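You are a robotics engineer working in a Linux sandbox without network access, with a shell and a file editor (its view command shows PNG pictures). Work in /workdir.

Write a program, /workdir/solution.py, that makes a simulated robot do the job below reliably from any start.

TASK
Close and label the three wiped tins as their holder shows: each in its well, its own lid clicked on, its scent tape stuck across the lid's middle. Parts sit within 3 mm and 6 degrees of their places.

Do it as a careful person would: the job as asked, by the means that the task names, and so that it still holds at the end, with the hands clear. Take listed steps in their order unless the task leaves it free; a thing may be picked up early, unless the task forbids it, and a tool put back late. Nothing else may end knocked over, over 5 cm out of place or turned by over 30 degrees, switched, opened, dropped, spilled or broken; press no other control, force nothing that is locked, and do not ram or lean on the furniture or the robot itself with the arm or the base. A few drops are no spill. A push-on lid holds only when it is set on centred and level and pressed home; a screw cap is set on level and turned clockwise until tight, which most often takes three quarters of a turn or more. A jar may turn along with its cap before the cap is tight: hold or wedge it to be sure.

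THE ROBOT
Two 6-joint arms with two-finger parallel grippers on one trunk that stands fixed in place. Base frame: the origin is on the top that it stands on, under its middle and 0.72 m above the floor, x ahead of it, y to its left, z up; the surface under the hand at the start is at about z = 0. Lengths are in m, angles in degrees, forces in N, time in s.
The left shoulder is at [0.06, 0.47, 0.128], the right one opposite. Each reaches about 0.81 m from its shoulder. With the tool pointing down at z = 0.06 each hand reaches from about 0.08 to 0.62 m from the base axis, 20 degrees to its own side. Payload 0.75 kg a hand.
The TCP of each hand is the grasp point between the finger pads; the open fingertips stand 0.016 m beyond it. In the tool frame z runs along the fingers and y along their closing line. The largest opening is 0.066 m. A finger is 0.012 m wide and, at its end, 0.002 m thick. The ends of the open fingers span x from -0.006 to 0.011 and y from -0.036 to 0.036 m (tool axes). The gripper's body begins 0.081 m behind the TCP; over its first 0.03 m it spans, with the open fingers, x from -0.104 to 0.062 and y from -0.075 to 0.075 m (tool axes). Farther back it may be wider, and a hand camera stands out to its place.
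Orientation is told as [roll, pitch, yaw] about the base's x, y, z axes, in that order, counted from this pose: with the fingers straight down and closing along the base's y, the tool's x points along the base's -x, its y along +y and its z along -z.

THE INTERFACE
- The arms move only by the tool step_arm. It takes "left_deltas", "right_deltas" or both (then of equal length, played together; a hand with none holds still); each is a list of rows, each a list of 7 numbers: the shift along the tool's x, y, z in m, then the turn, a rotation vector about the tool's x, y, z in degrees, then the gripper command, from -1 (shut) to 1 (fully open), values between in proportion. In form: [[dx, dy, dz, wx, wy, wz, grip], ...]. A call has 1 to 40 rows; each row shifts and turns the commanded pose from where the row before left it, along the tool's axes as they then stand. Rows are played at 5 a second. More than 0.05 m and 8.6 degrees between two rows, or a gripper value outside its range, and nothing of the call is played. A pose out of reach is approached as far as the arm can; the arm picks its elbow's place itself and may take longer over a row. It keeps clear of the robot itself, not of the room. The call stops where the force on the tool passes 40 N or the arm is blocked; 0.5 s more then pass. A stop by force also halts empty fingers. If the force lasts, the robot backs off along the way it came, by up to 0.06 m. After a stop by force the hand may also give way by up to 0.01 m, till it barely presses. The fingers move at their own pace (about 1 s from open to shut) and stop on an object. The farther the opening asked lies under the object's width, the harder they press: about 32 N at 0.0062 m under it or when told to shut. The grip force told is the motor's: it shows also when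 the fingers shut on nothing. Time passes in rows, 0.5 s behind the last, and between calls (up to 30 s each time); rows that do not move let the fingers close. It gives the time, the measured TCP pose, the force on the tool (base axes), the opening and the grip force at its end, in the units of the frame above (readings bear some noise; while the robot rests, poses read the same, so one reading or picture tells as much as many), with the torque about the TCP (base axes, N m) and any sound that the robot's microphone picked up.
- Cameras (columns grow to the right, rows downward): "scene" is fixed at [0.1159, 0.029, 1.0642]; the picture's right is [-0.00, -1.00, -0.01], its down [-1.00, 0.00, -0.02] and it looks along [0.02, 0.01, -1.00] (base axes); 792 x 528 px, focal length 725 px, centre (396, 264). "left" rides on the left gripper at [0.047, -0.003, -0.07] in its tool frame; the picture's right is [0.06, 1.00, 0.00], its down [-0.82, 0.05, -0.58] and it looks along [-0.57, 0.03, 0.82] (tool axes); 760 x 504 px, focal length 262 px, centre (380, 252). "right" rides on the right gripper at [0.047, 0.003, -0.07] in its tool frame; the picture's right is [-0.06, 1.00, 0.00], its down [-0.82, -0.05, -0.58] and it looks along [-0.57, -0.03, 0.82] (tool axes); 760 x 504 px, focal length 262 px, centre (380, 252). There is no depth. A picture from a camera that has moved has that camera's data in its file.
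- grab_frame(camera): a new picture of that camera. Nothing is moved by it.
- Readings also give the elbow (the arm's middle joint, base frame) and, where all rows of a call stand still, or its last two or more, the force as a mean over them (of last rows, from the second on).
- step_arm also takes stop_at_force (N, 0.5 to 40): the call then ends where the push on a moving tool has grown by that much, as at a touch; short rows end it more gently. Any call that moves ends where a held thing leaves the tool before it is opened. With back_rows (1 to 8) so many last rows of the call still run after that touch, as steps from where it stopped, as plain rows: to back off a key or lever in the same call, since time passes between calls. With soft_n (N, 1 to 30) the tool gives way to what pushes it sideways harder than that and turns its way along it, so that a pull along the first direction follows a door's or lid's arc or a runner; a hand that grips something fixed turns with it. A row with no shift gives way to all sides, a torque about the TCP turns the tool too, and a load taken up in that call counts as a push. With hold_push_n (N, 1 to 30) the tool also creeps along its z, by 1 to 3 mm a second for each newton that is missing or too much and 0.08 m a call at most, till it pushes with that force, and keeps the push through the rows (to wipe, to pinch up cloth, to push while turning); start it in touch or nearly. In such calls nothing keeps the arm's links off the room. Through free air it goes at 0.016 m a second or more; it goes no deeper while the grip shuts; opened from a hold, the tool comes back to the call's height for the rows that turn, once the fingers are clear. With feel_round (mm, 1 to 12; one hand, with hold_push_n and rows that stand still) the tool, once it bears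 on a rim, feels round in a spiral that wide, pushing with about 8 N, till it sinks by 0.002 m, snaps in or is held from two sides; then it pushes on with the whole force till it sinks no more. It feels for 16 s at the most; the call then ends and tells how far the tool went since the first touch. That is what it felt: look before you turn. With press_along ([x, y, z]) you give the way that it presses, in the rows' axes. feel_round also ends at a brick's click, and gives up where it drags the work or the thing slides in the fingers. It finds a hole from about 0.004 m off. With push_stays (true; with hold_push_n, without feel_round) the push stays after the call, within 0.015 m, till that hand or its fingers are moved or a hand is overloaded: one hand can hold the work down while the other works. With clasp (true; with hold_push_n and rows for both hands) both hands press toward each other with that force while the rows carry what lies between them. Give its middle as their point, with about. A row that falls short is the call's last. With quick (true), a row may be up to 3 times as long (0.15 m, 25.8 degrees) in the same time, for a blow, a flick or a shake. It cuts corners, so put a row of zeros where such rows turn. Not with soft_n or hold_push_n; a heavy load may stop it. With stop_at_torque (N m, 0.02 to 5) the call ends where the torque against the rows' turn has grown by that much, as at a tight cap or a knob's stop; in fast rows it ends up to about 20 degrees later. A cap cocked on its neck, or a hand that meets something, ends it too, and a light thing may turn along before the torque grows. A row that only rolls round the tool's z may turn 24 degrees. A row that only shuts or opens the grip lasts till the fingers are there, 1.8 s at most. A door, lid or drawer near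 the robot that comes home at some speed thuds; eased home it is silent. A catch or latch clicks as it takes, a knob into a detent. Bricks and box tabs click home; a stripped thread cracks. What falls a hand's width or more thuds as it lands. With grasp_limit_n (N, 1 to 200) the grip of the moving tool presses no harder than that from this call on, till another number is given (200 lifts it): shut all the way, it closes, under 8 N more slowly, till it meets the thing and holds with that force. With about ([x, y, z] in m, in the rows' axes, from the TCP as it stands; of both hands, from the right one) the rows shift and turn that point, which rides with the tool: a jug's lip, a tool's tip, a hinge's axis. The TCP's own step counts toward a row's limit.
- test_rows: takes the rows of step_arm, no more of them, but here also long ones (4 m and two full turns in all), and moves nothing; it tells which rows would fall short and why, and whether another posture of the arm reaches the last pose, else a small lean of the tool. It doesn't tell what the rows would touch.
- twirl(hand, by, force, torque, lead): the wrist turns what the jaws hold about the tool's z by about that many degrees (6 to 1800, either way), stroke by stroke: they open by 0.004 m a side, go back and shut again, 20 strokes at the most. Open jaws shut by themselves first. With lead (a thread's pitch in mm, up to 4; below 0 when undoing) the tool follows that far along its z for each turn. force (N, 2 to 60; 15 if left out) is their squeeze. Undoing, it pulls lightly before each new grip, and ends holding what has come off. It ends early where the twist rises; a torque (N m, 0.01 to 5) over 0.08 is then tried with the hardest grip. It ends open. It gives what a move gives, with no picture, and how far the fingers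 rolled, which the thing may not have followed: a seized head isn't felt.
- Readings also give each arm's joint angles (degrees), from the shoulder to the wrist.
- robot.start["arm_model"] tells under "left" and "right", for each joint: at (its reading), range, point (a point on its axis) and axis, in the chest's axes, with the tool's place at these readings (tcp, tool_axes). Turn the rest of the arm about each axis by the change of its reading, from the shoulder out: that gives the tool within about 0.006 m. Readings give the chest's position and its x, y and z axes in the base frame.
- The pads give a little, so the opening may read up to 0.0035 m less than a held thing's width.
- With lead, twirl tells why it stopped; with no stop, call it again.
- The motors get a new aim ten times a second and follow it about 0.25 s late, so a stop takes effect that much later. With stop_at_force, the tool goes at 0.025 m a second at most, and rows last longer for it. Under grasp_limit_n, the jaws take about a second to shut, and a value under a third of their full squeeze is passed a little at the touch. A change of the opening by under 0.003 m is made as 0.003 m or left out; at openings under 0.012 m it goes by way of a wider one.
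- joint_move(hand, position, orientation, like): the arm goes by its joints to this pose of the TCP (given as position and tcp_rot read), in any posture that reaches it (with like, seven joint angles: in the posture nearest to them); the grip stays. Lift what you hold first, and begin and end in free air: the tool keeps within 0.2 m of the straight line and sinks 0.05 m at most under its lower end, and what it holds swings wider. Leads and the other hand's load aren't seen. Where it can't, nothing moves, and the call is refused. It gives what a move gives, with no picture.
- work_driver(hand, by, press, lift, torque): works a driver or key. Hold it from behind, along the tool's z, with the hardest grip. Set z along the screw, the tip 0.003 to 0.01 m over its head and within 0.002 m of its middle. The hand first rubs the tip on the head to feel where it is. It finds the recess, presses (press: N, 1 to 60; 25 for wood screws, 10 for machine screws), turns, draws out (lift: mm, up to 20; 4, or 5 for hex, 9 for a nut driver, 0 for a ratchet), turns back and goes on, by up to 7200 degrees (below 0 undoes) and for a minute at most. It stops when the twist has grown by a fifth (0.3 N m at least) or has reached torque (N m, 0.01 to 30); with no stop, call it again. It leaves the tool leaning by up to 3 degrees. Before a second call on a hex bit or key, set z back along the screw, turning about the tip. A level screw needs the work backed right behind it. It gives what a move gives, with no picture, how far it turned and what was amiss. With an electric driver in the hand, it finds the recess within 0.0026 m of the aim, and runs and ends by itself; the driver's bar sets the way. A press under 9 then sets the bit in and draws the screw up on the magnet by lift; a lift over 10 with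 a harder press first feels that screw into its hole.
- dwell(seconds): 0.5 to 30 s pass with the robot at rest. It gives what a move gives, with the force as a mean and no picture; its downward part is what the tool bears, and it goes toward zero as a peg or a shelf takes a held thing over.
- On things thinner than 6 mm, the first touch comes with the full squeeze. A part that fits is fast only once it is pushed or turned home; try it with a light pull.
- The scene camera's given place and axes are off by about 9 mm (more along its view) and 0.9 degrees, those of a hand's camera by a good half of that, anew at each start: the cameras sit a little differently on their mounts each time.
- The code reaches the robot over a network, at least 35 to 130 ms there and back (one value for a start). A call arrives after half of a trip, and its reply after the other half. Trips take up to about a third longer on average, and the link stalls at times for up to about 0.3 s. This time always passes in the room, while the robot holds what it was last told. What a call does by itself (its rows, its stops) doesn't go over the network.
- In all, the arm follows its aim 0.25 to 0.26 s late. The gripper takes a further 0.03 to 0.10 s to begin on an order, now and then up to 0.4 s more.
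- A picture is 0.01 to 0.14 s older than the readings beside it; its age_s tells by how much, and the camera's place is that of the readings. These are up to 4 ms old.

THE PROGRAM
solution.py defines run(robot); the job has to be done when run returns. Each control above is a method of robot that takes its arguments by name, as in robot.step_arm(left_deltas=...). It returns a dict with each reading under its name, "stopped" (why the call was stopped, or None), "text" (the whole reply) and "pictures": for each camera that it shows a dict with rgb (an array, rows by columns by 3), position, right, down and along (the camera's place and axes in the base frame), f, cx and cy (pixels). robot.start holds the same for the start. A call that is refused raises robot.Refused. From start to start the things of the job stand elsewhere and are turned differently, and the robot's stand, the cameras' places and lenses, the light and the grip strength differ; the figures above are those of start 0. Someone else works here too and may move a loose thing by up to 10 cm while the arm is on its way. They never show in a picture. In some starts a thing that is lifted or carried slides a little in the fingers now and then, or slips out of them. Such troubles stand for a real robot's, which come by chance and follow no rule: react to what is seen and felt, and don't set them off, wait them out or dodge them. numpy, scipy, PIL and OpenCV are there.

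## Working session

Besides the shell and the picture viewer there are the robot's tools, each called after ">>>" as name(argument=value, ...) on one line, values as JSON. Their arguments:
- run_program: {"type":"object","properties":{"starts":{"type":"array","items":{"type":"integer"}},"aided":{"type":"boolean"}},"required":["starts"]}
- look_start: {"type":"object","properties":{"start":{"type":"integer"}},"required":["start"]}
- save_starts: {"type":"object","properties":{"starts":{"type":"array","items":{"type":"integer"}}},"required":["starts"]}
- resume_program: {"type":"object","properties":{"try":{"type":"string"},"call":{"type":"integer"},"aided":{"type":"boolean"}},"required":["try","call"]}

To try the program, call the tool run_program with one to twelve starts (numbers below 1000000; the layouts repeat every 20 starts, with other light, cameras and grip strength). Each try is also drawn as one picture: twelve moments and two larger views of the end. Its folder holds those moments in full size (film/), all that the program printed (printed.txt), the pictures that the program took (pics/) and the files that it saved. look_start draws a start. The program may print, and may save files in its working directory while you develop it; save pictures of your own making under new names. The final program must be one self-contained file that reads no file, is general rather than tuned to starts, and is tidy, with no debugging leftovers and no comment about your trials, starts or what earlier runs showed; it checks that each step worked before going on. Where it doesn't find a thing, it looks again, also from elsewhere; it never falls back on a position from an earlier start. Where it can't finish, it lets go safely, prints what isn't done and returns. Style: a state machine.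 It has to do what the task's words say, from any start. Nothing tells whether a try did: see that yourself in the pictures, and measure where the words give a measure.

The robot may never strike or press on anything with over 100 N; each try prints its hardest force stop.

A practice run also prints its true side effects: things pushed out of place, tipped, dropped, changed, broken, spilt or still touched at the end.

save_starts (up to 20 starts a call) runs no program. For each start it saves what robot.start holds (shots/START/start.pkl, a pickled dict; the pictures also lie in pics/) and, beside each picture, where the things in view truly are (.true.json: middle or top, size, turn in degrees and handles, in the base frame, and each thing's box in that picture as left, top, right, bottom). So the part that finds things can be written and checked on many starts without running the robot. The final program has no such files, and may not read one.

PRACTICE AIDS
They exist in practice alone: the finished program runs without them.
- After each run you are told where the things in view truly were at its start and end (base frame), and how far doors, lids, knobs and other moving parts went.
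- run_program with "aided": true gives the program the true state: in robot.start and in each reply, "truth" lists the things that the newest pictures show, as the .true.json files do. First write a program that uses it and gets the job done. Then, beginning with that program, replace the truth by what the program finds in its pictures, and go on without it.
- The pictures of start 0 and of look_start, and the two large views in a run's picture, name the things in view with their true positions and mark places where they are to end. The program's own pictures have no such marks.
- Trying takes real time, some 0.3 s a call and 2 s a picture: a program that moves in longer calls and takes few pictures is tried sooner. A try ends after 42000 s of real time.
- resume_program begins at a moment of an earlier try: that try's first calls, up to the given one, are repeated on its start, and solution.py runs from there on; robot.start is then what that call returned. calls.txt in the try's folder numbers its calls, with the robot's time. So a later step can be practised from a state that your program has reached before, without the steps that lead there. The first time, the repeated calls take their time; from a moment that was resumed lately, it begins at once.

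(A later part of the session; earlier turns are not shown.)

```bash
cd /workdir && cat src/p1*.py src/p2*.py
```

```text
"""Close and label three tins as their holder shows.

The left hand seats each tin and clicks its lid on, the right hand brings the tape, and the left hand rubs it down.
The arms' readings are some millimetres and degrees off, so every fine move is made from a hand camera's picture:
edge models of the things are fitted to it, and a Kalman filter learns the arms' errors along with the things' places.
"""
import collections
import itertools

import cv2
import numpy as np
from scipy.spatial.transform import Rotation

UP = np.array([0.0, 0.0, 1.0])
DOWNWARD = np.diag([-1.0, 1.0, -1.0])      # tool axes with the fingers straight down
TIP = np.array([0.0032, 0.0, 0.016])       # middle of the fingertips, from the TCP
OPEN = 0.066

HOLDER_TOP, HOLDER_HALF = 0.022, (0.125, 0.05)
WELL_X, WELL_Y, WELL_RADIUS, WELL_FLOOR = (-0.08, 0.0, 0.08), 0.0127, 0.0293, 0.010
LEGEND_X, LEGEND_Y = 0.1228, (-0.0477, -0.0233)
DOT_X, DOT_Y = -0.0277, -0.0355            # a legend's colour dot, from its well's x
TRAY_FLOOR = 0.004
TIN_TOP, LID_TOP = 0.048, 0.050            # of a tin in its well, open and closed
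NECK_RADIUS = 0.0275
BLOCK_TOP = 0.0703
TAPE_LENGTH, TAPE_WIDTH = 0.048, 0.018


class Trouble(Exception):
    """A step didn't work; the message says how."""


# ---------------------------------------------------------------- geometry

def turn(vector):
    return Rotation.from_rotvec(vector).as_matrix()


def about(axis, degrees):
    return Rotation.from_euler(axis, degrees, degrees=True).as_matrix()


def rotvec(matrix):
    return Rotation.from_matrix(matrix).as_rotvec()


def skew(v):
    return np.array([[0, -v[2], v[1]], [v[2], 0, -v[0]], [-v[1], v[0], 0]])


def norm(v):
    return float(np.linalg.norm(v))


def orthonormal(columns):
    u, _, vt = np.linalg.svd(np.array(columns, float).T)
    return u @ vt


class Pose:
    """A position and axes. A twist is a shift and a rotation vector about the position, both in the outer frame."""

    def __init__(self, p=(0, 0, 0), R=np.eye(3)):
        self.p, self.R = np.array(p, float), np.array(R, float)

    def __matmul__(self, other):
        return Pose(self.p + self.R @ other.p, self.R @ other.R)

    def __call__(self, points):
        return np.asarray(points, float) @ self.R.T + self.p

    def inverse(self):
        return Pose(-self.R.T @ self.p, self.R.T)

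    def shifted(self, shift):
        return Pose(self.p + shift, self.R)

    def twisted(self, twist):
        return Pose(self.p + twist[:3], turn(twist[3:]) @ self.R)

    def twist_to(self, other):
        return np.r_[other.p - self.p, rotvec(other.R @ self.R.T)]

    @property
    def yaw(self):
        return float(np.degrees(np.arctan2(self.R[1, 0], self.R[0, 0])))

    @property
    def tilt(self):
        return float(np.degrees(np.arccos(np.clip(self.R[2, 2], -1, 1))))


def flat(x, y, z, yaw=0.0):
    return Pose((x, y, z), about("z", yaw))


def hand_at(tips, axes):
    """The TCP's pose that puts the fingertips there."""
    return Pose(tips, axes) @ Pose(-TIP)


def downward(yaw=0.0, pitch=0.0, roll=0.0):
    return about("xyz", [roll, pitch, yaw]) @ DOWNWARD


class Chain:
    """An arm's kinematics, from its six joints to the TCP."""

    def __init__(self, model, chest):
        self.used = [i for i, axis in enumerate(model["axis"]) if np.any(axis)]
        axes = np.array(model["axis"])[self.used]
        self.axes = axes / np.linalg.norm(axes, axis=1, keepdims=True)
        self.points = np.array(model["point"])[self.used] + chest
        self.rest = np.radians(model["at"])[self.used]
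        self.limits = np.radians(model["range"])[self.used].T
        self.tool = Pose(np.array(model["tcp"]) + chest, orthonormal(model["tool_axes"]))

    def forward(self, q):
        """The TCP's pose, its Jacobian, and the joints' places."""
        link, axes, points = Pose(), [], []
        for axis, point, R in zip(self.axes, self.points, turn(self.axes * (q - self.rest)[:, None])):
            axes.append(link.R @ axis)
            points.append(link(point))
            link = link @ Pose(point - R @ point, R)
        tcp, axes, points = link @ self.tool, np.array(axes), np.array(points)
        return tcp, np.vstack([np.cross(axes, tcp.p - points).T, axes.T]), points

    def inverse(self, goal, q):
        """The joints nearest to q for that pose of the TCP, and the error left."""
        for _ in range(40):
            tcp, J, _ = self.forward(q)
            error = tcp.twist_to(goal)
            if norm(error) < 1e-6:
                break
            step = np.linalg.solve(J.T @ J + 1e-5 * np.eye(6), J.T @ error)
            q = q + step / max(1.0, np.abs(step).max() / 0.3)
        return q, norm(error)
# ---------------------------------------------------------------- edge models

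class Edges:
    """Points on a thing's edges with their tangents; sign is +1 where the left side is the brighter, 0 if unknown."""

    def __init__(self, points, tangents, sign=0):
        self.points, self.tangents = points, tangents
        self.sign = np.zeros(len(points)) + sign

    def __add__(self, other):
        return Edges(np.vstack([self.points, other.points]), np.vstack([self.tangents, other.tangents]),
                     np.r_[self.sign, other.sign])

    def __getitem__(self, keep):
        return Edges(self.points[keep], self.tangents[keep], self.sign[keep])

    def placed(self, pose):
        return Edges(pose(self.points), self.tangents @ pose.R.T, self.sign)

    def tolerance(self, pixel_size):
        """How many pixels a point that was found may lie off the model."""
        return 0.8

    def find(self, view, pose, reach):
        """For each point the best step in the picture across it: pixel, normal, whether found, whether in view."""
        pixels, along, normal = view.outline(self.placed(pose))
        offsets = np.arange(-reach - 1, reach + 1.01, 0.5)
        slope = view.slopes(pixels[:, None] + normal[:, None] * offsets[None, :, None], along)
        strength = np.linalg.norm(slope, axis=2) * (self.sign[:, None] * slope.sum(2) >= 0)
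        offset, score = best_peak(strength, offsets[1:-1], reach)
        visible = view.sees(pose(self.points))
        return pixels + normal * offset[:, None], normal, visible & (score > 0.12), visible


class Ring(Edges):
    """A narrow round band that is full of edges and has smooth ground on both sides: a tin's rim, a lid's groove."""

    def __init__(self, inner, outer):
        middle = circle((inner + outer) / 2, 90)
        super().__init__(middle.points, middle.tangents)
        self.radius, self.half = (inner + outer) / 2, (outer - inner) / 2

    def tolerance(self, pixel_size):
        return max(0.9, 0.6 * self.half / pixel_size)

    def find(self, view, pose, reach):
        _, along, normal = view.outline(self.placed(pose))
        pixel = view.pixel_size(pose.p)
        half = round(2 * self.half / pixel + 2.5)
        kernel = np.r_[np.full(6, -0.6 / 6), np.full(2 * half + 1, 1 / (2 * half + 1)), np.full(4, -0.4 / 4), 0, 0]
        steps = np.arange(-round(2 * reach) - half - 7, round(2 * reach) + half + 8) / 2
        across = view.project(pose(self.points[:, None] * (1 + steps * pixel / self.radius)[None, :, None]))
        power = np.square(view.slopes(across, along)).sum(2)
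        busy = power / (power + max(6 * np.median(power[:, :6]), 0.01))
        response = cv2.filter2D(busy, -1, kernel[None].astype(np.float32))[:, half + 6:-half - 6]
        offset, score = best_peak(response, steps[half + 7:-half - 7], 1.5 * reach)
        visible = view.sees(pose(self.points))
        target = view.project(pose(self.points * (1 + offset * pixel / self.radius)[:, None]))
        return target, normal, visible & (score > 0.15), visible


def best_peak(strength, offsets, reach):
    """For each row the place of its best peak, with a liking for those near the middle, and its height."""
    peaks = (strength[:, 1:-1] >= strength[:, :-2]) & (strength[:, 1:-1] > strength[:, 2:])
    score = peaks * strength[:, 1:-1] * np.exp(-0.5 * (offsets[1:-1] / reach) ** 2)
    best, each = score.argmax(1) + 1, np.arange(len(strength))
    before, top, after = (strength[each, best + k] for k in (-1, 0, 1))
    return offsets[best] + 0.25 * (before - after) / np.minimum(before - 2 * top + after, -1e-6), score.max(1)


def line(a, b, count, sign=0):
    a, b = np.array(a, float), np.array(b, float)
    share = (np.arange(count)[:, None] + 0.5) / count
    return Edges(a + (b - a) * share, np.tile((b - a) / norm(b - a), (count, 1)), sign)


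def circle(radius, count, centre=(0, 0, 0)):
    angle = np.arange(count) * 2 * np.pi / count
    cos, sin = np.cos(angle), np.sin(angle)
    return Edges(np.c_[cos, sin, 0 * cos] * radius + centre, np.c_[-sin, cos, 0 * cos])


def rectangle(x0, x1, y0, y1, along, across, sign):
    return (line((x0, y0, 0), (x1, y0, 0), along, sign) + line((x1, y0, 0), (x1, y1, 0), across, sign)
            + line((x1, y1, 0), (x0, y1, 0), along, sign) + line((x0, y1, 0), (x0, y0, 0), across, sign))


def holder_edges():
    x, y = HOLDER_HALF
    edges = rectangle(-LEGEND_X, LEGEND_X, *LEGEND_Y, 60, 14, 1) + line((x, y, 0), (-x, y, 0), 60)
    edges += line((x, -0.02, 0), (x, y, 0), 24) + line((-x, y, 0), (-x, -0.02, 0), 24)
    for well in WELL_X:
        edges += circle(WELL_RADIUS, 56, (well, WELL_Y, 0))
    return edges


def finger_corners(side, width):
    """A finger's two tip corners in the tool frame, and the ways its outer and inner edges run back from them."""
    y = side * (width / 2 + 0.0001)
    return (np.array([0.0084, y, 0.016]), np.array([-0.002, y, 0.016]),
            np.array([0.178, side * 0.517, -1]), np.array([-0.353, side * 0.097, -1]))


def finger_edges(side, width):
    a, b, outer, inner = finger_corners(side, width)
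    return (line(a + outer * 0.028, a + outer * 0.002, 30, -side) + line(a + (b - a) * 0.12, b + (a - b) * 0.12, 14, -side)
            + line(b + inner * 0.002, b + inner * 0.045, 30, -side))


def bent_tape(slope, height):
    """Side view of a tape that is held by one third and rests on its far end: its ends and creases, from the held end on.

    The held third has this slope and ends at this height; the origin is where the tape's middle will lie.
    """
    angles = np.radians(slope - np.outer(np.linspace(0, slope, 200), [0, 1, 1.53])).clip(0)
    angles = angles[np.argmin(abs(np.sin(angles[:, 1:]).sum(1) * TAPE_LENGTH / 3 - height))]
    steps = np.c_[-np.cos(angles), 0 * angles, np.sin(angles)] * TAPE_LENGTH / 3
    return np.cumsum(np.vstack([(TAPE_LENGTH / 2, 0, 0), steps[::-1]]), 0)[::-1]


def bent_tape_edges(profile):
    side = np.array([0, TAPE_WIDTH / 2, 0])
    edges = line(profile[3] - side, profile[3] + side, 20, 1)
    for a, b in (profile[1:3], profile[2:4]):
        edges += line(a - side, b - side, 14, 1) + line(b + side, a + side, 14, 1)
    return edges


HOLDER_EDGES = holder_edges()
TAPE_EDGES = rectangle(-TAPE_LENGTH / 2, TAPE_LENGTH / 2, -TAPE_WIDTH / 2, TAPE_WIDTH / 2, 32, 16, 1)

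Part = collections.namedtuple("Part", "ring radius height grip_depth")
PARTS = {"tin": Part(Ring(0.0264, 0.0272), 0.028, 0.038, 0.021), "lid": Part(Ring(0.0229, 0.025), 0.029, 0.012, 0.009)}


# ---------------------------------------------------------------- pictures

class Fit:
    """A fitted pose, the information matrix of its twist, and how many of the edge points in view agree with it."""

    def __init__(self, pose, information, agreeing, visible):
        self.pose, self.information, self.agreeing, self.visible = pose, information, agreeing, visible
        self.quality = agreeing / max(visible, 1)


def sample(image, pixels, interpolation=cv2.INTER_LINEAR):
    pixels = np.clip(pixels, -99, 9999).astype(np.float32)
    return cv2.remap(image, pixels[..., 0], pixels[..., 1], interpolation)


class View:
    """A picture, its camera's pose, and a mask of the pixels that are free of the robot and of things in front."""

    def __init__(self, picture):
        self.rgb = np.ascontiguousarray(picture["rgb"], np.uint8)
        self.image = cv2.GaussianBlur(np.sqrt(self.rgb.astype(np.float32) + 4), (0, 0), 0.7)
        self.camera = Pose(picture["position"], orthonormal([picture[k] for k in ("right", "down", "along")]))
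        self.focal, self.centre = picture["f"], np.array([picture["cx"], picture["cy"]]) - 0.5
        self.free = np.pad(np.ones(np.subtract(self.rgb.shape[:2], 8), np.uint8), 4)

    def project(self, points):
        local = (np.asarray(points) - self.camera.p) @ self.camera.R
        return local[..., :2] / np.maximum(local[..., 2:], 1e-3) * self.focal + self.centre

    def pixel_size(self, point):
        return float((point - self.camera.p) @ self.camera.R[:, 2]) / self.focal

    def hide(self, points, margin=3):
        hull = cv2.convexHull(np.clip(self.project(points), -9999, 9999).astype(np.int32))
        cv2.fillConvexPoly(self.free, hull, 0)
        cv2.polylines(self.free, [hull], True, 0, 2 * margin + 1)

    def sees(self, points):
        return sample(self.free, self.project(points)[None], cv2.INTER_NEAREST)[0] > 0

    def plan(self, pose, half_x, half_y, step):
        """The picture as it falls on the pose's xy plane (columns along x, rows along y), and where that is valid."""
        x, y = (np.arange(-round(half / step), round(half / step) + 1) * step for half in (half_x, half_y))
        pixels = self.project(pose(np.stack(np.broadcast_arrays(x[None], y[:, None], 0.0), -1)))
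        magnified = self.focal * step / norm(pose.p - self.camera.p)
        rgb = cv2.GaussianBlur(self.rgb, (0, 0), 0.4 * magnified) if magnified > 1.5 else self.rgb
        return sample(rgb, pixels).astype(np.float32), sample(self.free, pixels, cv2.INTER_NEAREST)

    def outline(self, edges):
        """The edge points' pixels, with the directions along the edge and to its left."""
        pixels = self.project(edges.points)
        along = self.project(edges.points + edges.tangents * 1e-4) - pixels
        along /= np.linalg.norm(along, axis=1, keepdims=True) + 1e-12
        return pixels, along, np.c_[along[:, 1], -along[:, 0]]

    def slopes(self, across, along):
        """The picture's slope on lines of pixels that cross an edge, half a pixel apart."""
        profile = sum(sample(self.image, across + k * along[:, None], cv2.INTER_CUBIC) for k in (-1, 0, 1)) / 3
        return profile[:, 2:] - profile[:, :-2]

    def fit(self, edges, pose, sigma, reaches, prior=None):
        """Move the pose until the edges lie on the picture's; sigma is how far each twist part may leave the prior."""
        prior, stiffness = prior or pose, np.diag(1 / np.square(sigma))
        for reach in reaches:
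            target, normal, found, visible = edges.find(self, pose, reach)
            if found.sum() < 12:
                return Fit(pose, np.zeros((6, 6)), 0, visible.sum())
            target, normal, local_points = target[found], normal[found], edges.points[found]
            for round_ in range(4):
                points = pose(local_points)
                error = ((self.project(points) - target) * normal).sum(1)
                local = (points - self.camera.p) @ self.camera.R
                gradient = np.c_[normal, -(normal * local[:, :2]).sum(1) / local[:, 2]] * self.focal / local[:, 2:]
                gradient = gradient @ self.camera.R.T
                J = np.c_[gradient, np.cross(points - pose.p, gradient)]
                scale = max(reach / (2 + 1.5 * round_), 0.5)
                weight = 1 / (scale ** 2 + error ** 2) / 8      # neighbouring points err alike
                information = J.T @ (J * weight[:, None])
                pull = J.T @ (weight * error) + stiffness @ prior.twist_to(pose)
                pose = pose.twisted(-np.linalg.solve(information + stiffness, pull))
        agreeing = np.exp(-(error / edges.tolerance(self.pixel_size(pose.p))) ** 2).sum()
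        return Fit(pose, information, float(agreeing), visible.sum())


def spread(shift, height, tilt, yaw):
    return np.array([shift, shift, height, np.radians(tilt), np.radians(tilt), np.radians(yaw)])


def correlate(image, valid, template):
    """Normalised correlation of a template with the valid part of an image, for each place of the template's middle."""
    def total(a, b):
        return cv2.filter2D(a, -1, b, borderType=cv2.BORDER_CONSTANT)

    valid, ones = valid.astype(np.float32), np.ones(template.shape[:2], np.float32)
    count = np.maximum(total(valid, ones), 1)
    product = image_power = template_power = 0
    for a, b in zip(cv2.split(image), cv2.split(template)):
        a = (a - a.mean()) * valid
        sum_a, sum_b = total(a, ones), total(valid, b)
        product += total(a, b) - sum_a * sum_b / count
        image_power += total(a * a, ones) - sum_a ** 2 / count
        template_power += total(valid, b * b) - sum_b ** 2 / count
    return product / np.sqrt(np.maximum(image_power, 1e-2) * np.maximum(template_power, 1e-2)) * (count / ones.size) ** 0.3


def peaks_of(score, count, apart):
    """The best local maxima of a score map: value, and column and row from the map's middle."""
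    rows, columns = np.nonzero(score >= cv2.dilate(score, np.ones((2 * apart + 1, 2 * apart + 1))))
    order = np.argsort(-score[rows, columns])[:count]
    middle = (np.array(score.shape[::-1]) - 1) / 2
    return [(float(score[rows[i], columns[i]]), np.array([columns[i], rows[i]]) - middle) for i in order]


def shade_and_warmth(rgb):
    """Two channels that tell the things apart under any light: log brightness, and red against blue."""
    log = np.log(rgb + 12)
    return np.dstack([log.mean(2), log[..., 0] - log[..., 2]]).astype(np.float32)


def paint(half_x, half_y, step, ground, patches):
    """A plan view in shade and warmth: a ground, and patches given as a test on x and y with their colour."""
    x, y = np.meshgrid(*(np.arange(-round(half / step), round(half / step) + 1) * step for half in (half_x, half_y)))
    rgb = np.zeros(x.shape + (3,), np.float32) + ground
    for inside, colour in patches:
        rgb[inside(x, y)] = colour
    return shade_and_warmth(rgb)


WOOD, DARK_WOOD, PAPER, WRITING, LINER = (175, 120, 70), (95, 65, 50), (195, 185, 180), (150, 142, 138), (105, 108, 108)


def legend_template(step):
    """The holder's paper strip, which stays in view when tins stand in the wells."""
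    return paint(HOLDER_HALF[0] + 0.012, 0.023, step, WOOD, [
        (lambda x, y: (abs(x) < HOLDER_HALF[0]) & (y + DOT_Y > -HOLDER_HALF[1]), DARK_WOOD),
        (lambda x, y: (abs(x) < LEGEND_X) & (abs(y) < LEGEND_Y[1] - DOT_Y), PAPER)])


def tape_template(step):
    """A tape that sticks out over the block's edge."""
    return paint(0.034, 0.019, step, WOOD, [
        (lambda x, y: x > -0.003, LINER),
        (lambda x, y: (abs(x) < TAPE_LENGTH / 2) & (abs(y) < TAPE_WIDTH / 2), PAPER),
        (lambda x, y: (abs(x) < 0.015) & (abs(y) < 0.005), WRITING)])


def search_plan(view, template, guess, reach, yaws, step, count=1):
    """Poses near the guess at which the template best matches the picture's plan view, best first, with their scores."""
    template = cv2.GaussianBlur(template, (0, 0), 1.0)
    half_y, half_x = np.array(template.shape[:2]) * step / 2
    found = []
    for yaw in yaws:
        frame = guess @ flat(0, 0, 0, yaw)
        rgb, valid = view.plan(frame, half_x + reach, half_y + reach, step)
        score = correlate(cv2.GaussianBlur(shade_and_warmth(rgb), (0, 0), 1.0), cv2.erode(valid, np.ones((3, 3))), template)
        rows, columns = np.array(template.shape[:2]) // 2
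        for value, place in peaks_of(score[rows:-rows, columns:-columns], count, 4):
            found.append((value, frame @ Pose((*place * step, 0))))
    return best_apart(found, count, 0.02)


def best_apart(found, count, apart):
    """The best of these scores and poses, without those that lie near a better one."""
    kept = []
    for score, pose in sorted(found, key=lambda item: -item[0]):
        if len(kept) < count and all(norm((pose.p - other.p)[:2]) > apart for _, other in kept):
            kept.append((score, pose))
    return kept


def calibrate_mount(pictures, tcp, width):
    """The hand camera's true pose in the tool frame, from the open fingers' outline; None if they aren't made out.

    The brightest value of each pixel over several pictures sets the black fingers off from any ground.
    """
    view = View(dict(pictures[-1], rgb=np.max([picture["rgb"] for picture in pictures], 0)))
    view.camera = tcp.inverse() @ view.camera
    edges = finger_edges(-1, width) + finger_edges(1, width)
    level = cv2.GaussianBlur(np.log(view.rgb.max(2).astype(np.float32) + 15), (0, 0), 1.5)
    shifts = np.stack(np.meshgrid(*[np.arange(-48, 49, 2)] * 2), -1).reshape(-1, 1, 2)
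    guesses = []
    for depth in np.arange(-0.016, 0.0161, 0.002):
        pixels, _, normal = view.outline(edges.placed(Pose(-depth * view.camera.R[:, 2])))
        step = 3 * normal * edges.sign[:, None]
        contrast = sample(level, pixels + step + shifts) - sample(level, pixels - step + shifts)
        score = np.minimum(contrast, 0.7).sum(1)
        across = shifts[score.argmax(), 0] * (0.085 + depth) / view.focal
        guesses.append((score.max(), Pose(view.camera.R @ np.r_[across, -depth])))
    fits = [view.fit(edges, guess, spread(0.01, 0.01, 0.4, 0.4), (6, 4, 3, 2), Pose())
            for _, guess in sorted(guesses, key=lambda item: -item[0])[:4]]
    best = max(fits, key=lambda fit: fit.agreeing)
    return best.pose.inverse() @ view.camera if best.quality > 0.8 else None


def finger_body(side, width):
    """Points whose hull holds a finger, as far as its own camera sees it."""
    a, b, outer, inner = finger_corners(side, width)
    thick = np.array([0, side * 0.002, 0])
    return np.array([a, b, a + thick, b + thick, a + outer * 0.06, b + inner * 0.095, b + inner * 0.095 + thick * 30])


def ring_scores(view, frame, ring, half, step):
    """For each place in the frame's plane, how well the picture's edges run round it as this ring's would."""
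    border = round(0.032 / step)
    rgb, valid = view.plan(frame, half + border * step, half + border * step, step)
    valid = cv2.erode(valid, np.ones((3, 3))).astype(np.float32)
    smooth = cv2.GaussianBlur(np.sqrt(rgb + 4), (0, 0), 0.7)
    gx, gy = cv2.Sobel(smooth, -1, 1, 0) / 8, cv2.Sobel(smooth, -1, 0, 1) / 8
    weight = valid / ((gx * gx + gy * gy).sum(2) + 0.02)
    x, y = np.meshgrid(*[np.arange(-border, border + 1) * step] * 2)
    radius, angle = np.hypot(x, y), np.arctan2(y, x)
    band = np.exp(-0.5 * (np.maximum(abs(radius - ring.radius) - ring.half, 0) / (0.7 * step)) ** 2)

    def total(image, kernel):
        return cv2.filter2D(image, -1, (kernel / band.sum()).astype(np.float32))[border:-border, border:-border]

    score = total((gx * gx - gy * gy).sum(2) * weight, band * np.cos(2 * angle))
    score += total((2 * gx * gy).sum(2) * weight, band * np.sin(2 * angle))
    return score / np.sqrt(np.maximum(total(valid, band), 0.3))


def fit_ring(view, ring, guess):
    """Fit a ring that is level, or else one that is tilted if that agrees clearly better."""
    level = view.fit(ring, guess, spread(0.003, 0.002, 0.7, 1), (4, 3, 2))
    tilted = view.fit(ring, level.pose, spread(0.003, 0.002, 10, 1), (4, 4, 3, 2), guess)
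    return tilted if tilted.quality > level.quality + 0.1 else level


def cylinder(top, part):
    """Points round a tin or lid whose top has this pose."""
    rim = circle(part.radius, 24).points
    return top(np.vstack([rim, rim - UP * part.height]))


def colour_at(views, pose, half):
    """The median shade and warmth of a square, over the views that see it."""
    plans = [view.plan(pose, half, half, half / 8) for view in views]
    seen = np.vstack([shade_and_warmth(rgb)[valid > 0] for rgb, valid in plans])
    return np.median(seen, 0) if len(seen) else np.full(2, 9.0)


def word_at(view, pose, half_x, half_y):
    """The writing on a patch of paper, brought to a standard size and strength, and its log width over height."""
    grey = view.plan(pose, half_x, half_y, 0.0003)[0].mean(2)
    ink = np.maximum(0.8 - grey / np.percentile(grey, 80), 1e-6)
    moments = cv2.moments(ink)
    middle = np.array([moments["m10"], moments["m01"]]) / moments["m00"]
    size = np.sqrt(np.array([moments["mu20"], moments["mu02"]]) / moments["m00"])
    grid = np.stack(np.meshgrid(np.linspace(-2, 2, 96), np.linspace(-2, 2, 32)), -1)
    ink = cv2.GaussianBlur(sample(ink, middle + grid * size), (0, 0), 2.0)
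    return (ink - ink.mean()) / norm(ink - ink.mean()), np.log(size[0] / size[1])


def word_likeness(a, b):
    return float((a[0] * b[0]).sum()) - (a[1] - b[1]) ** 2


def degraded(fit, camera, shift, along, tilt):
    """A fit's information, allowing for errors of the model: a shift, a share of the distance, and a tilt in degrees."""
    ray = np.r_[fit.pose.p - camera.p, 0, 0, 0] * along
    noise = np.diag(np.square(spread(shift, shift, tilt, 0.3 * tilt))) + np.outer(ray, ray)
    return np.linalg.solve(np.eye(6) + fit.information @ noise, fit.information)
```

```bash
cd /workdir && cat src/p3*.py src/p4*.py
```

```text
# ---------------------------------------------------------------- what is believed

class Belief:
    """An extended Kalman filter over each arm's errors and each thing's place (x, y, z, yaw in degrees).

    An arm's errors are six joint offsets, a shift of its base, and a twist of its tool.
    """
    ARM_SIGMA = np.r_[np.radians([1.5, 0.4, 0.4, 3, 3, 3]), 0.01, 0.01, 0.002, [0.0007] * 3, np.radians([0.25] * 3)]
    ARM_DRIFT = np.r_[np.radians([0.03] * 6), [0.0001] * 3, [0.00002] * 3, np.radians([0.01] * 3)]

    def __init__(self):
        self.mean, self.covariance, self.index = np.zeros(0), np.zeros((0, 0)), {}

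    def __getitem__(self, name):
        return self.mean[self.index[name]]

    def set(self, name, mean, sigma):
        if name not in self.index:
            self.index[name] = np.arange(len(mean)) + len(self.mean)
            self.mean, self.covariance = np.pad(self.mean, (0, len(mean))), np.pad(self.covariance, (0, len(mean)))
        own = self.index[name]
        self.mean[own] = mean
        self.covariance[own, :] = self.covariance[:, own] = 0
        self.covariance[own, own] = np.square(sigma)

    def put(self, name, pose, shift, height, yaw=10.0):
        self.set(name, [*pose.p, pose.yaw], [shift, shift, height, yaw])

    def loosen(self, name, sigma):
        self.covariance[self.index[name], self.index[name]] += np.square(sigma)

    def pose(self, name):
        return flat(*self[name])

    def update(self, view, name, seen, information):
        """Take in that a hand's view shows the thing at that pose, unless that is too surprising."""
        arm, own = view.arm, np.r_[self.index[view.arm.side], self.index[name]]

        def miss(state):
            camera = arm.true_pose(view.q, state[:-4]) @ arm.mount
            return (view.camera @ camera.inverse() @ flat(*state[-4:])).twist_to(seen)

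        mean = self.mean
        for _ in range(3):
            error = miss(mean[own])
            H = np.array([error - miss(mean[own] + step) for step in 1e-6 * np.eye(len(own))]).T / 1e-6
            error = error + H @ (mean - self.mean)[own]
            cross = self.covariance[:, own] @ H.T
            weight = np.linalg.solve(np.eye(6) + information @ H @ cross[own], information)
            mean = self.mean + cross @ weight @ error
        self.surprise = float(np.sqrt(max(error @ weight @ error, 0)))
        if self.surprise > 6:
            return False
        covariance = self.covariance - cross @ weight @ cross.T
        self.mean, self.covariance = mean, (covariance + covariance.T) / 2
        view.camera = arm.true_pose(view.q, self[arm.side]) @ arm.mount
        return True


# ---------------------------------------------------------------- an arm

class Arm:
    """Moves a hand to true poses. It plans in the joints, and leads each joint by what its friction and load hold back."""

    def __init__(self, robot, side, belief):
        self.robot, self.side, self.belief = robot, side, belief
        self.chain = Chain(robot.start["arm_model"][side], np.array(robot.start["chest position"]))
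        belief.set(side, np.zeros(len(Belief.ARM_SIGMA)), Belief.ARM_SIGMA)
        self.other, self.mount, self.opening, self.snapped = None, None, OPEN, False
        self.more_sag, self.more_friction = np.zeros(6), np.zeros(6)
        self.take(robot.start)
        self.aim, self.anchored = self.q + self.lead(self.q, 0), False

    def take(self, reply):
        """Keep the readings of a reply."""
        self.reply = reply
        self.read = Pose(reply[self.side + "_position"], about("xyz", reply[self.side + "_tcp_rot"]) @ DOWNWARD)
        self.q = self.chain.inverse(self.read, np.radians(reply[self.side + "_joint angles"])[self.chain.used])[0]
        self.width = reply[self.side + "_width"]
        self.snapped |= "snap" in reply["text"]

    def true_pose(self, q, errors):
        return self.chain.forward(q + errors[:6])[0].shifted(errors[6:9]) @ Pose().twisted(errors[9:])

    @property
    def pose(self):
        return self.true_pose(self.q, self.belief[self.side])

    def facing(self, point):
        """A level frame at the point, with its x away from the shoulder.

        Moves in its xz plane are the truest: they leave the arm's turning joints at rest.
        """
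        x, y, _ = point - self.chain.points[0]
        return flat(*point, np.degrees(np.arctan2(y, x)))

    def joints_for(self, goal, near):
        """The joint readings at which the TCP truly has that pose; None if it is out of reach."""
        errors = self.belief[self.side]
        q, miss = self.chain.inverse((goal @ Pose().twisted(errors[9:]).inverse()).shifted(-errors[6:9]), near + errors[:6])
        q = q - errors[:6]
        margin = np.radians([2, 2, 8, 2, 2, 2])
        return q if miss < 1e-4 and np.all((q > self.chain.limits[0] + margin) & (q < self.chain.limits[1] - margin)) else None

    def lead(self, q, way):
        """How far a command must lie beyond the joints; way is +1 or -1 for those that move, 0 for those that rest."""
        tcp, J, points = self.chain.forward(q)
        lever = np.cross(J[3:, 1], points[4] - points[1] + 0.3 * (tcp.p - points[4]))[2]
        sag = np.radians([0, 0.17 + 3.2 * lever, -0.38, 0, -0.05, 0])
        friction = np.radians([0.14, 0.07 + 2.22 * abs(lever), 0.36, 0.15, 0.2, 0.19])
        return sag + self.more_sag + (friction + self.more_friction) * way

    def rows_to(self, aims):
        """The rows of step_arm that take the command through these joints."""
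        rows, here = [], self.chain.forward(self.aim)[0]
        for aim in aims:
            there = self.chain.forward(aim)[0]
            twist = here.twist_to(there)
            count = int(max(norm(twist[:3]) / 0.049, np.degrees(norm(twist[3:])) / 8.4)) + 1
            for _ in range(count):
                local = np.r_[twist[:3] @ here.R, np.degrees(twist[3:] @ here.R)] / count
                rows.append([*map(float, local), 2 * self.opening / OPEN - 1])
                here = here.twisted(twist / count)
        return rows

    def play(self, aims):
        """Send the command through these joints; tell whether it got through."""
        rows = self.rows_to(aims)
        for first in range(0, len(rows), 40):
            reply = self.robot.step_arm(**{self.side + "_deltas": rows[first:first + 40]})
            for arm in (self, self.other):
                arm.take(reply)
                if reply["stopped"]:      # the robot then commands both hands to where they are
                    arm.aim, arm.anchored = arm.q, False
            if reply["stopped"]:
                return False
        self.aim = aims[-1]
        return True

    def path(self, goals, pace):
        """The joints along straight lines through the goals, pace metres apart."""
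        joints, here = [self.q], self.pose
        for goal in goals:
            twist = here.twist_to(goal)
            count = int(max(norm(twist[:3]), 0.3 * norm(twist[3:])) / pace) + 1
            for step in range(1, count + 1):
                joints.append(self.joints_for(here.twisted(twist * step / count), joints[-1]))
                if joints[-1] is None:
                    raise Trouble(f"the {self.side} hand can't reach {np.round(goal.p, 3)}")
            here = goal
        return joints[1:]

    def reaches(self, *goals):
        """Whether the hand can go through these nearby poses without meeting the robot's own body."""
        try:
            rows = self.rows_to([q + self.lead(q, 0) for q in self.path(goals, 0.1)])
            return "fall short" not in self.robot.test_rows(**{self.side + "_deltas": rows})["text"]
        except (Trouble, self.robot.Refused):
            return False

    def awkwardness(self, goals):
        """How near a path comes to the trunk, to the wrist's singularity and to full stretch; infinite if out of reach."""
        try:
            joints = self.path(goals, 0.06)
        except Trouble:
            return np.inf
        worst = 0
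        for q in joints:
            tcp, _, points = self.chain.forward(q)
            links = [points[3] + share * (points[4] - points[3]) for share in (0, 0.5, 1)]
            body = tcp([(x, 0, z) for x, z in ((0, -0.15), (0, -0.1), (-0.07, -0.11), (0.03, -0.1))])
            trunk = min(norm(point[:2]) for point in [*links, *body])
            wrist, elbow = np.degrees(abs(q[4])), np.degrees(q[2])
            worst = max(worst, 200 * max(0.115 - trunk, 0) + 0.2 * max(22 - wrist, 0) + 0.05 * max(30 - elbow, 0))
        return worst

    def move(self, *goals, pace=0.03, learn=False):
        """Go along straight lines through the goals, pace metres a row; in free air, learn from what the joints miss."""
        aims, at, way = [], self.q, np.zeros(6)
        for q in self.path(goals, pace):
            moving = abs(q - at) > np.radians(0.06)
            way, at = np.where(moving, np.sign(q - at), way), np.where(moving, q, at)
            aims.append(q + self.lead(q, way))
        if not self.play(aims + aims[-1:]):
            raise Trouble(f"the {self.side} hand was stopped: {self.reply['stopped']}")
        if learn:
            miss = (q - self.q) * abs(way)
            self.more_sag = np.clip(self.more_sag + 0.35 * miss, -0.012, 0.012)
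            self.more_friction = np.clip(self.more_friction + 0.12 * miss * way, -0.002, 0.006)

    def settle(self, goal, within=0.0006):
        """Correct the hand's place until it is within so many metres of the goal."""
        for _ in range(6):
            miss = self.pose.twist_to(goal)
            if norm(miss[:3]) < within and norm(miss[3:]) < 20 * within:
                return
            self.move(goal, pace=0.015, learn=True)
        if norm(self.pose.p - goal.p) > 0.004:
            self.more_sag, self.more_friction, self.anchored = np.zeros(6), np.zeros(6), False
            raise Trouble(f"something keeps the {self.side} hand from {np.round(goal.p, 3)}")

    def rise(self, height):
        """Go straight up until the fingertips are that high."""
        lift = height - self.pose(TIP)[2]
        if lift > 0.003:
            self.move(self.pose.shifted(UP * min(lift, 0.015)), pace=0.008)
        if lift > 0.018:
            self.move(self.pose.shifted(UP * (lift - 0.015)))
        if not self.anchored:
            self.anchor()

    def grip(self, opening):
        self.opening = opening
        self.play([self.aim] * 4)

    def anchor(self):
        """In free air, make the command known again after the robot has changed it."""
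        aim = self.q + self.lead(self.q, 0)
        goal = self.chain.forward(aim)[0]
        angles = Rotation.from_matrix(goal.R @ DOWNWARD).as_euler("xyz", degrees=True)
        try:
            self.take(self.robot.joint_move(hand=self.side, position=goal.p.tolist(), orientation=angles.tolist(),
                                            like=self.reply[self.side + "_joint angles"]))
            self.aim, self.anchored = aim, not self.reply["stopped"]
        except self.robot.Refused:
            self.anchored = False
# ---------------------------------------------------------------- finding the things

LOOK_MIDDLE = Pose((0.004, 0, 0))      # of the part of a tape that the fingers leave in view


class HandView(View):
    """A new picture of a hand's camera."""

    def __init__(self, arm):
        self.picture = arm.robot.grab_frame(camera=arm.side)["pictures"][arm.side]
        super().__init__(self.picture)
        self.arm, self.q, self.width = arm, arm.q, arm.width
        arm.belief.loosen(arm.side, Belief.ARM_DRIFT)
        if arm.mount:
            self.place()

    def place(self):
        """Put the camera where it is believed to have been, and mask the fingers."""
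        tcp = self.arm.true_pose(self.q, self.arm.belief[self.arm.side])
        self.camera = tcp @ self.arm.mount
        for side in (-1, 1):
            self.hide(tcp(finger_body(side, self.width)), 4)


class Scene:
    """Finds the things and keeps the belief about them. A tin, lid or tape is named by its kind and its well's number."""

    def __init__(self, robot, belief, left, right):
        self.robot, self.belief, self.left, self.right = robot, belief, left, right
        self.filled, self.colours, self.words, self.tape_looks = set(), {}, {}, {}

    def look_down(self, arm, spot, height, axes=DOWNWARD):
        """A view of a spot from above, with the fingertips that high; the hand leans as far as the reach calls for."""
        tips = np.array([np.clip(spot[0] + 0.02, 0.16, 0.38), spot[1], height])
        outward = (tips - arm.chain.points[1]) * (1, 1, 0)
        outward /= norm(outward)
        for lean in np.radians(np.arange(0, 50, 8)):
            goal = hand_at(tips - outward * 0.1 * np.tan(lean), turn(np.cross(outward, UP) * lean) @ axes)
            if arm.awkwardness([goal]) < 0.2:
                break
        arm.move(goal)
        return HandView(arm)

    def overhead(self):
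        return View(self.robot.grab_frame(camera="scene")["pictures"]["scene"])

    def well(self, number, height):
        return Pose(self.belief.pose("holder")((WELL_X[number], WELL_Y, height - HOLDER_TOP)))

    def take_in(self, view, name, fit, shift, share, tilt):
        """Update the belief by a fit; a thing that isn't where it was believed to be is taken to have been moved."""
        information = degraded(fit, view.camera, shift, share, tilt)
        if self.belief.update(view, name, fit.pose, information):
            return True
        self.belief.loosen(name, (0.1, 0.1, 0, 40))
        return self.belief.update(view, name, fit.pose, information)

    # the holder

    def fit_holder(self, view, pose, sigma, reaches):
        """Fit those of the holder's edges that the tins in its wells don't hide."""
        points, camera = HOLDER_EDGES.points, pose.inverse()(view.camera.p)
        clear = np.ones(len(points), bool)
        for number, height in itertools.product(self.filled, (0, 0.01, 0.02, 0.03)):
            crossing = points + (camera - points) * height / camera[2]
            clear &= np.hypot(crossing[:, 0] - WELL_X[number], crossing[:, 1] - WELL_Y) > 0.032
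        return view.fit(HOLDER_EDGES[clear], pose, sigma, reaches)

    def search_holder(self, view, guess, reach, yaws, step, unsure):
        """The best fit of the holder within reach of the guess, or None."""
        to_legend, fits = Pose((0, DOT_Y, 0)), []
        for _, legend in search_plan(view, legend_template(step), guess @ to_legend, reach, yaws, step, 3):
            pose = legend @ to_legend.inverse()
            pixels = max(4, 3 * step / view.pixel_size(pose.p))
            sigma = spread(0.03, 0.03, 5, 8) if unsure else spread(0.01, 0.001, 0.5, 4)
            for scale in (0.93, 1, 1.07) if unsure else (1,):
                start = Pose(view.camera.p + (pose.p - view.camera.p) * scale, pose.R)
                fits.append(self.fit_holder(view, start, sigma, (pixels, 0.7 * pixels, 4, 3, 2)))
        return max((fit for fit in fits if fit.quality > 0.6 and fit.visible > 100), key=lambda fit: fit.agreeing, default=None)

    def find_holder(self):
        fit = self.search_holder(self.overhead(), flat(0.27, 0.05, HOLDER_TOP), 0.3, range(0, 360, 4), 0.004, True)
        if fit:
            ray = fit.pose.p - self.robot.start["pictures"]["scene"]["position"]
            place = fit.pose.p + ray * (HOLDER_TOP - fit.pose.p[2]) / ray[2]
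            self.belief.put("holder", flat(*place, fit.pose.yaw), 0.025, 0.0001, 3)
        return fit is not None

    def see_holder(self, view, reach, unsure=False):
        """Measure the holder in a hand's view, searching that far round; unsure says that the camera's pose is rough."""
        believed = self.belief.pose("holder")
        sigma = spread(0.005, 0.005, 2, 2) if unsure else spread(0.005, 0.001, 0.5, 2)
        fits = [self.fit_holder(view, believed, sigma, reaches) for reaches in ((4, 3, 2), (14, 9, 6, 4, 3, 2))]
        fit = max(fits, key=lambda fit: fit.agreeing)
        if fit.quality < 0.8:
            turns = round(100 * reach) * 4
            other = self.search_holder(view, believed, reach, range(-turns, turns + 1, 4), 0.003, unsure)
            fit = other if other and other.quality > fit.quality else fit
        return fit.quality > 0.6 and fit.visible > 40 and self.take_in(view, "holder", fit, 0.00015, 0.002, 0.2)

    def calibrate(self, arm):
        """Find the hand camera's place on the hand, and the arm's errors, from several views of the holder."""
        side, views, seen = 1 if arm is self.left else -1, [], 0
        stands = [((0.01, 0.04), (0, 8, 0)), ((-0.02, 0.06), (-60, 0, -15)), ((-0.04, 0.02), (0, -15, -10))]
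        for height in (0.17, 0.2, 0.15):
            for (x, y), (yaw, pitch, roll) in stands:
                spot = self.belief.pose("holder").p + (x, side * y, 0)
                views.append(self.look_down(arm, spot, height, downward(side * yaw, pitch, side * roll)))
            arm.mount = arm.mount or calibrate_mount([view.picture for view in views], arm.read, arm.width)
            while arm.mount and views:
                view = views.pop(0)
                view.place()
                seen += self.see_holder(view, 0.06, unsure=True)
            if seen >= 3:
                return
        raise Trouble(f"the {arm.side} camera doesn't make out its fingers and the holder")

    def read_legend(self):
        """Note the colour and the word that the holder shows for each well."""
        for number, x in enumerate(WELL_X):
            for yaw in (0, -45, 45):
                view = self.look_down(self.left, self.belief.pose("holder")((x, DOT_Y, 0)), 0.1, downward(yaw))
                if self.see_holder(view, 0.12):
                    dot, word = (self.belief.pose("holder") @ Pose((x + along, DOT_Y, 0)) for along in (DOT_X, 0.0125))
                    if view.plan(word, 0.04, 0.01, 0.002)[1].all():
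                        self.colours["dot", number] = colour_at([view], dot, 0.005)
                        self.words[number] = word_at(view, word, 0.0285, 0.0105)
                        break
            else:
                raise Trouble("the holder's legend can't be read")

    # tins and lids

    def scan(self, centre):
        """Nine views of the region round a point."""
        shifts = [(x, y * way) for x, way in ((-0.07, 1), (-0.01, -1), (0.05, 1)) for y in (-0.09, 0, 0.09)]
        return [self.look_down(self.left, np.add(centre[:2], shift), 0.16) for shift in shifts]

    def rounds_in(self, views, kind, centre, floors):
        """Score, pose and colour of the tins or lids that three of the views agree on."""
        found, part = [], PARTS[kind]
        for floor in floors:
            frame = flat(*centre[:2], floor + part.height)
            scores = np.array([cv2.dilate(ring_scores(view, frame, part.ring, 0.2, 0.001), np.ones((3, 3))) for view in views])
            for score, place in peaks_of(cv2.GaussianBlur(np.sort(scores, 0)[-3:].mean(0), (0, 0), 1), 14, 10):
                pose, (column, row) = frame @ Pose((*place * 0.001, 0)), place.astype(int) + len(scores[0]) // 2
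                best = [views[i] for i in np.argsort(scores[:, row, column])[-3:]]
                fits = [view.fit(part.ring, pose, spread(0.002, 0.001, 0.7, 1), (3, 2, 2)) for view in best]
                found.append(((score + np.mean([fit.agreeing / max(fit.visible, 45) for fit in fits])) / 2, pose))
        return [(score, pose, colour_at(views, pose, 0.014)) for score, pose in best_apart(found, 6, 0.03) if score > 0.45]

    def find_tins_and_lids(self):
        """Find three tins and three lids that stand together, and match their colours with the legend's."""
        dots = np.array([self.colours["dot", number] for number in range(3)])

        def merit(three):
            scores, poses, colours = zip(*three)
            places, off = np.array([pose.p for pose in poses]), np.array(colours) - dots
            return sum(scores) - 2 * norm(places - places.mean(0)) - 0.5 * norm(off - off.mean(0))

        for centre in ((0.28, 0.39), (0.24, 0.3), (0.3, 0.5), (0.3, 0.15)):
            views = self.scan(centre)
            for kind in PARTS:
                found = self.rounds_in(views, kind, centre, (TRAY_FLOOR, 0))
                three = max(itertools.permutations(found, 3), key=merit, default=None)
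                if three and merit(three) > 1 and (kind, 0) not in self.colours:
                    for number, (_, pose, colour) in enumerate(three):
                        self.belief.put((kind, number), pose, 0.003, 0.001)
                        self.colours[kind, number] = colour
            if all((kind, 0) in self.colours for kind in PARTS):
                return
        raise Trouble("three tins and three lids of the legend's colours aren't to be found")

    def find_again(self, name):
        """Search for a tin or lid that was moved or fell."""
        kind, last = name[0], self.belief.pose(name).p
        others = [self.belief.pose((kind, number)).p for number in range(3) if number != name[1]]
        floors = (0, TRAY_FLOOR, WELL_FLOOR, 0.016, HOLDER_TOP, 0.028, 0.034, 0.04, 0.046)
        for centre in (last, (0.28, 0.39), self.belief.pose("holder").p, (0.2, 0.25)):
            found = [(score - 4 * max(norm((pose.p - last)[:2]) - 0.12, 0) - 0.1 * norm(colour - self.colours[name]), pose)
                     for score, pose, colour in self.rounds_in(self.scan(centre), kind, centre, floors)
                     if all(norm((pose.p - other)[:2]) > 0.02 for other in others)]
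            for score, pose in best_apart(found, 1, 0):
                if score > 0.45:
                    return self.belief.put(name, pose, 0.003, 0.002)
        raise Trouble(f"the {kind} isn't to be found")

    def see_round(self, view, name, reach):
        """Measure a tin or lid within reach of its believed place; the fit, or None if it isn't there."""
        ring, believed = PARTS[name[0]].ring, Pose(self.belief.pose(name).p)
        score, place = peaks_of(ring_scores(view, believed, ring, reach, 0.0007), 1, 3)[0]
        fit = fit_ring(view, ring, believed.shifted((*place * 0.0007, 0)))
        return fit if score > 0.4 and fit.quality > 0.45 and self.take_in(view, name, fit, 0.0002, 0.01, 30) else None

    def see_in_well(self, view, name, height, unsure=0.0005):
        """Measure a tin or lid that should be at that height in its well; the fit, or None if it isn't there."""
        self.belief.put(name, self.well(name[1], height), 0.003, unsure)
        return self.see_round(view, name, 0.008)

    def see_held(self, view, kind, held):
        """The pose in the hand of the tin or lid that was last seen to have this one; None if it is gone."""
        ring, camera, view.camera = PARTS[kind].ring, view.camera, view.arm.mount
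        starts = [held.shifted(UP * slide) for slide in (-0.003, 0, 0.003, 0.006)]
        starts = [start @ Pose((*peaks_of(ring_scores(view, start, ring, 0.012, 0.0007), 1, 3)[0][1] * 0.0007, 0)) for start in starts]
        sigma = np.r_[0.004, 0.001, 0.002, np.radians([1, 4, 1])]
        fit = max((view.fit(ring, start, sigma, (6, 4, 3, 2), held) for start in starts), key=lambda fit: fit.agreeing)
        view.camera = camera
        return fit.pose if fit.quality > 0.35 else None

    # tapes

    def find_tapes(self, numbers):
        """Find the tapes for these wells on the block, and tell them apart by their words."""
        def tapes_in(view, spot, reach, step):
            return search_plan(view, tape_template(step), flat(*spot[:2], BLOCK_TOP), reach, range(-60, 61, 10), step, 6)

        spots = [pose.p for _, pose in tapes_in(self.overhead(), (0.25, -0.12), 0.28, 0.0015)]
        middle = np.median(spots[:len(numbers)], 0)
        for spot in [middle + (ahead, 0, 0) for ahead in (0, 0.035, -0.035)] + spots:
            view = self.look_down(self.right, spot, 0.15)
            fits = [view.fit(TAPE_EDGES, pose, spread(0.004, 0.002, 1, 6), (5, 3, 2))
                    for score, pose in tapes_in(view, spot, 0.13, 0.001) if score > 0.7]
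            tapes = [(fit, word_at(view, fit.pose, 0.0225, 0.0075)) for fit in fits if fit.quality > 0.6 and fit.visible > 90]
            matches = itertools.permutations(tapes, len(numbers))
            best = max(matches, default=(), key=lambda match: sum(
                word_likeness(self.words[number], word) for number, (_, word) in zip(numbers, match)))
            for number, (fit, word) in zip(numbers, best):
                self.belief.put(("tape", number), flat(*fit.pose.p[:2], BLOCK_TOP, fit.pose.yaw), 0.005, 0.0003, 3)
                self.take_in(view, ("tape", number), fit, 0.0002, 0.01, 3)
                self.words[number] = word
                self.tape_looks["tape", number] = shade_and_warmth(view.plan(fit.pose @ LOOK_MIDDLE, 0.019, 0.008, 0.0005)[0])
            if best:
                return
        raise Trouble("the tapes aren't to be found")

    def see_tape(self, view, name, reaches):
        """Measure a tape on the block, and check that it looks more like this tape than like the others."""
        fit = view.fit(TAPE_EDGES, self.belief.pose(name), spread(0.006, 0.001, 0.5, 4), reaches)
        likeness = {other: search_plan(view, look, fit.pose @ LOOK_MIDDLE, 0.002, [0], 0.0005)[0][0]
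                    for other, look in self.tape_looks.items()}
        return fit.quality > 0.6 and max(likeness, key=likeness.get) == name and self.take_in(view, name, fit, 0.0002, 0.01, 3)

    def track_tape(self, view, name, guess, sigma):
        """The pose of a tape that has left the block, by its look and its free edges; None if it isn't near the guess."""
        score, pose = search_plan(view, self.tape_looks[name], guess @ LOOK_MIDDLE, 0.009, range(-21, 22, 3), 0.0005)[0]
        seen = TAPE_EDGES[TAPE_EDGES.points[:, 0] > -0.012]
        camera, frame = view.camera, pose @ LOOK_MIDDLE.inverse()
        view.camera = frame.inverse() @ camera
        fit = view.fit(seen, Pose(), sigma, (4, 3, 2))
        view.camera = camera
        return frame @ fit.pose if score > 0.5 else None
```

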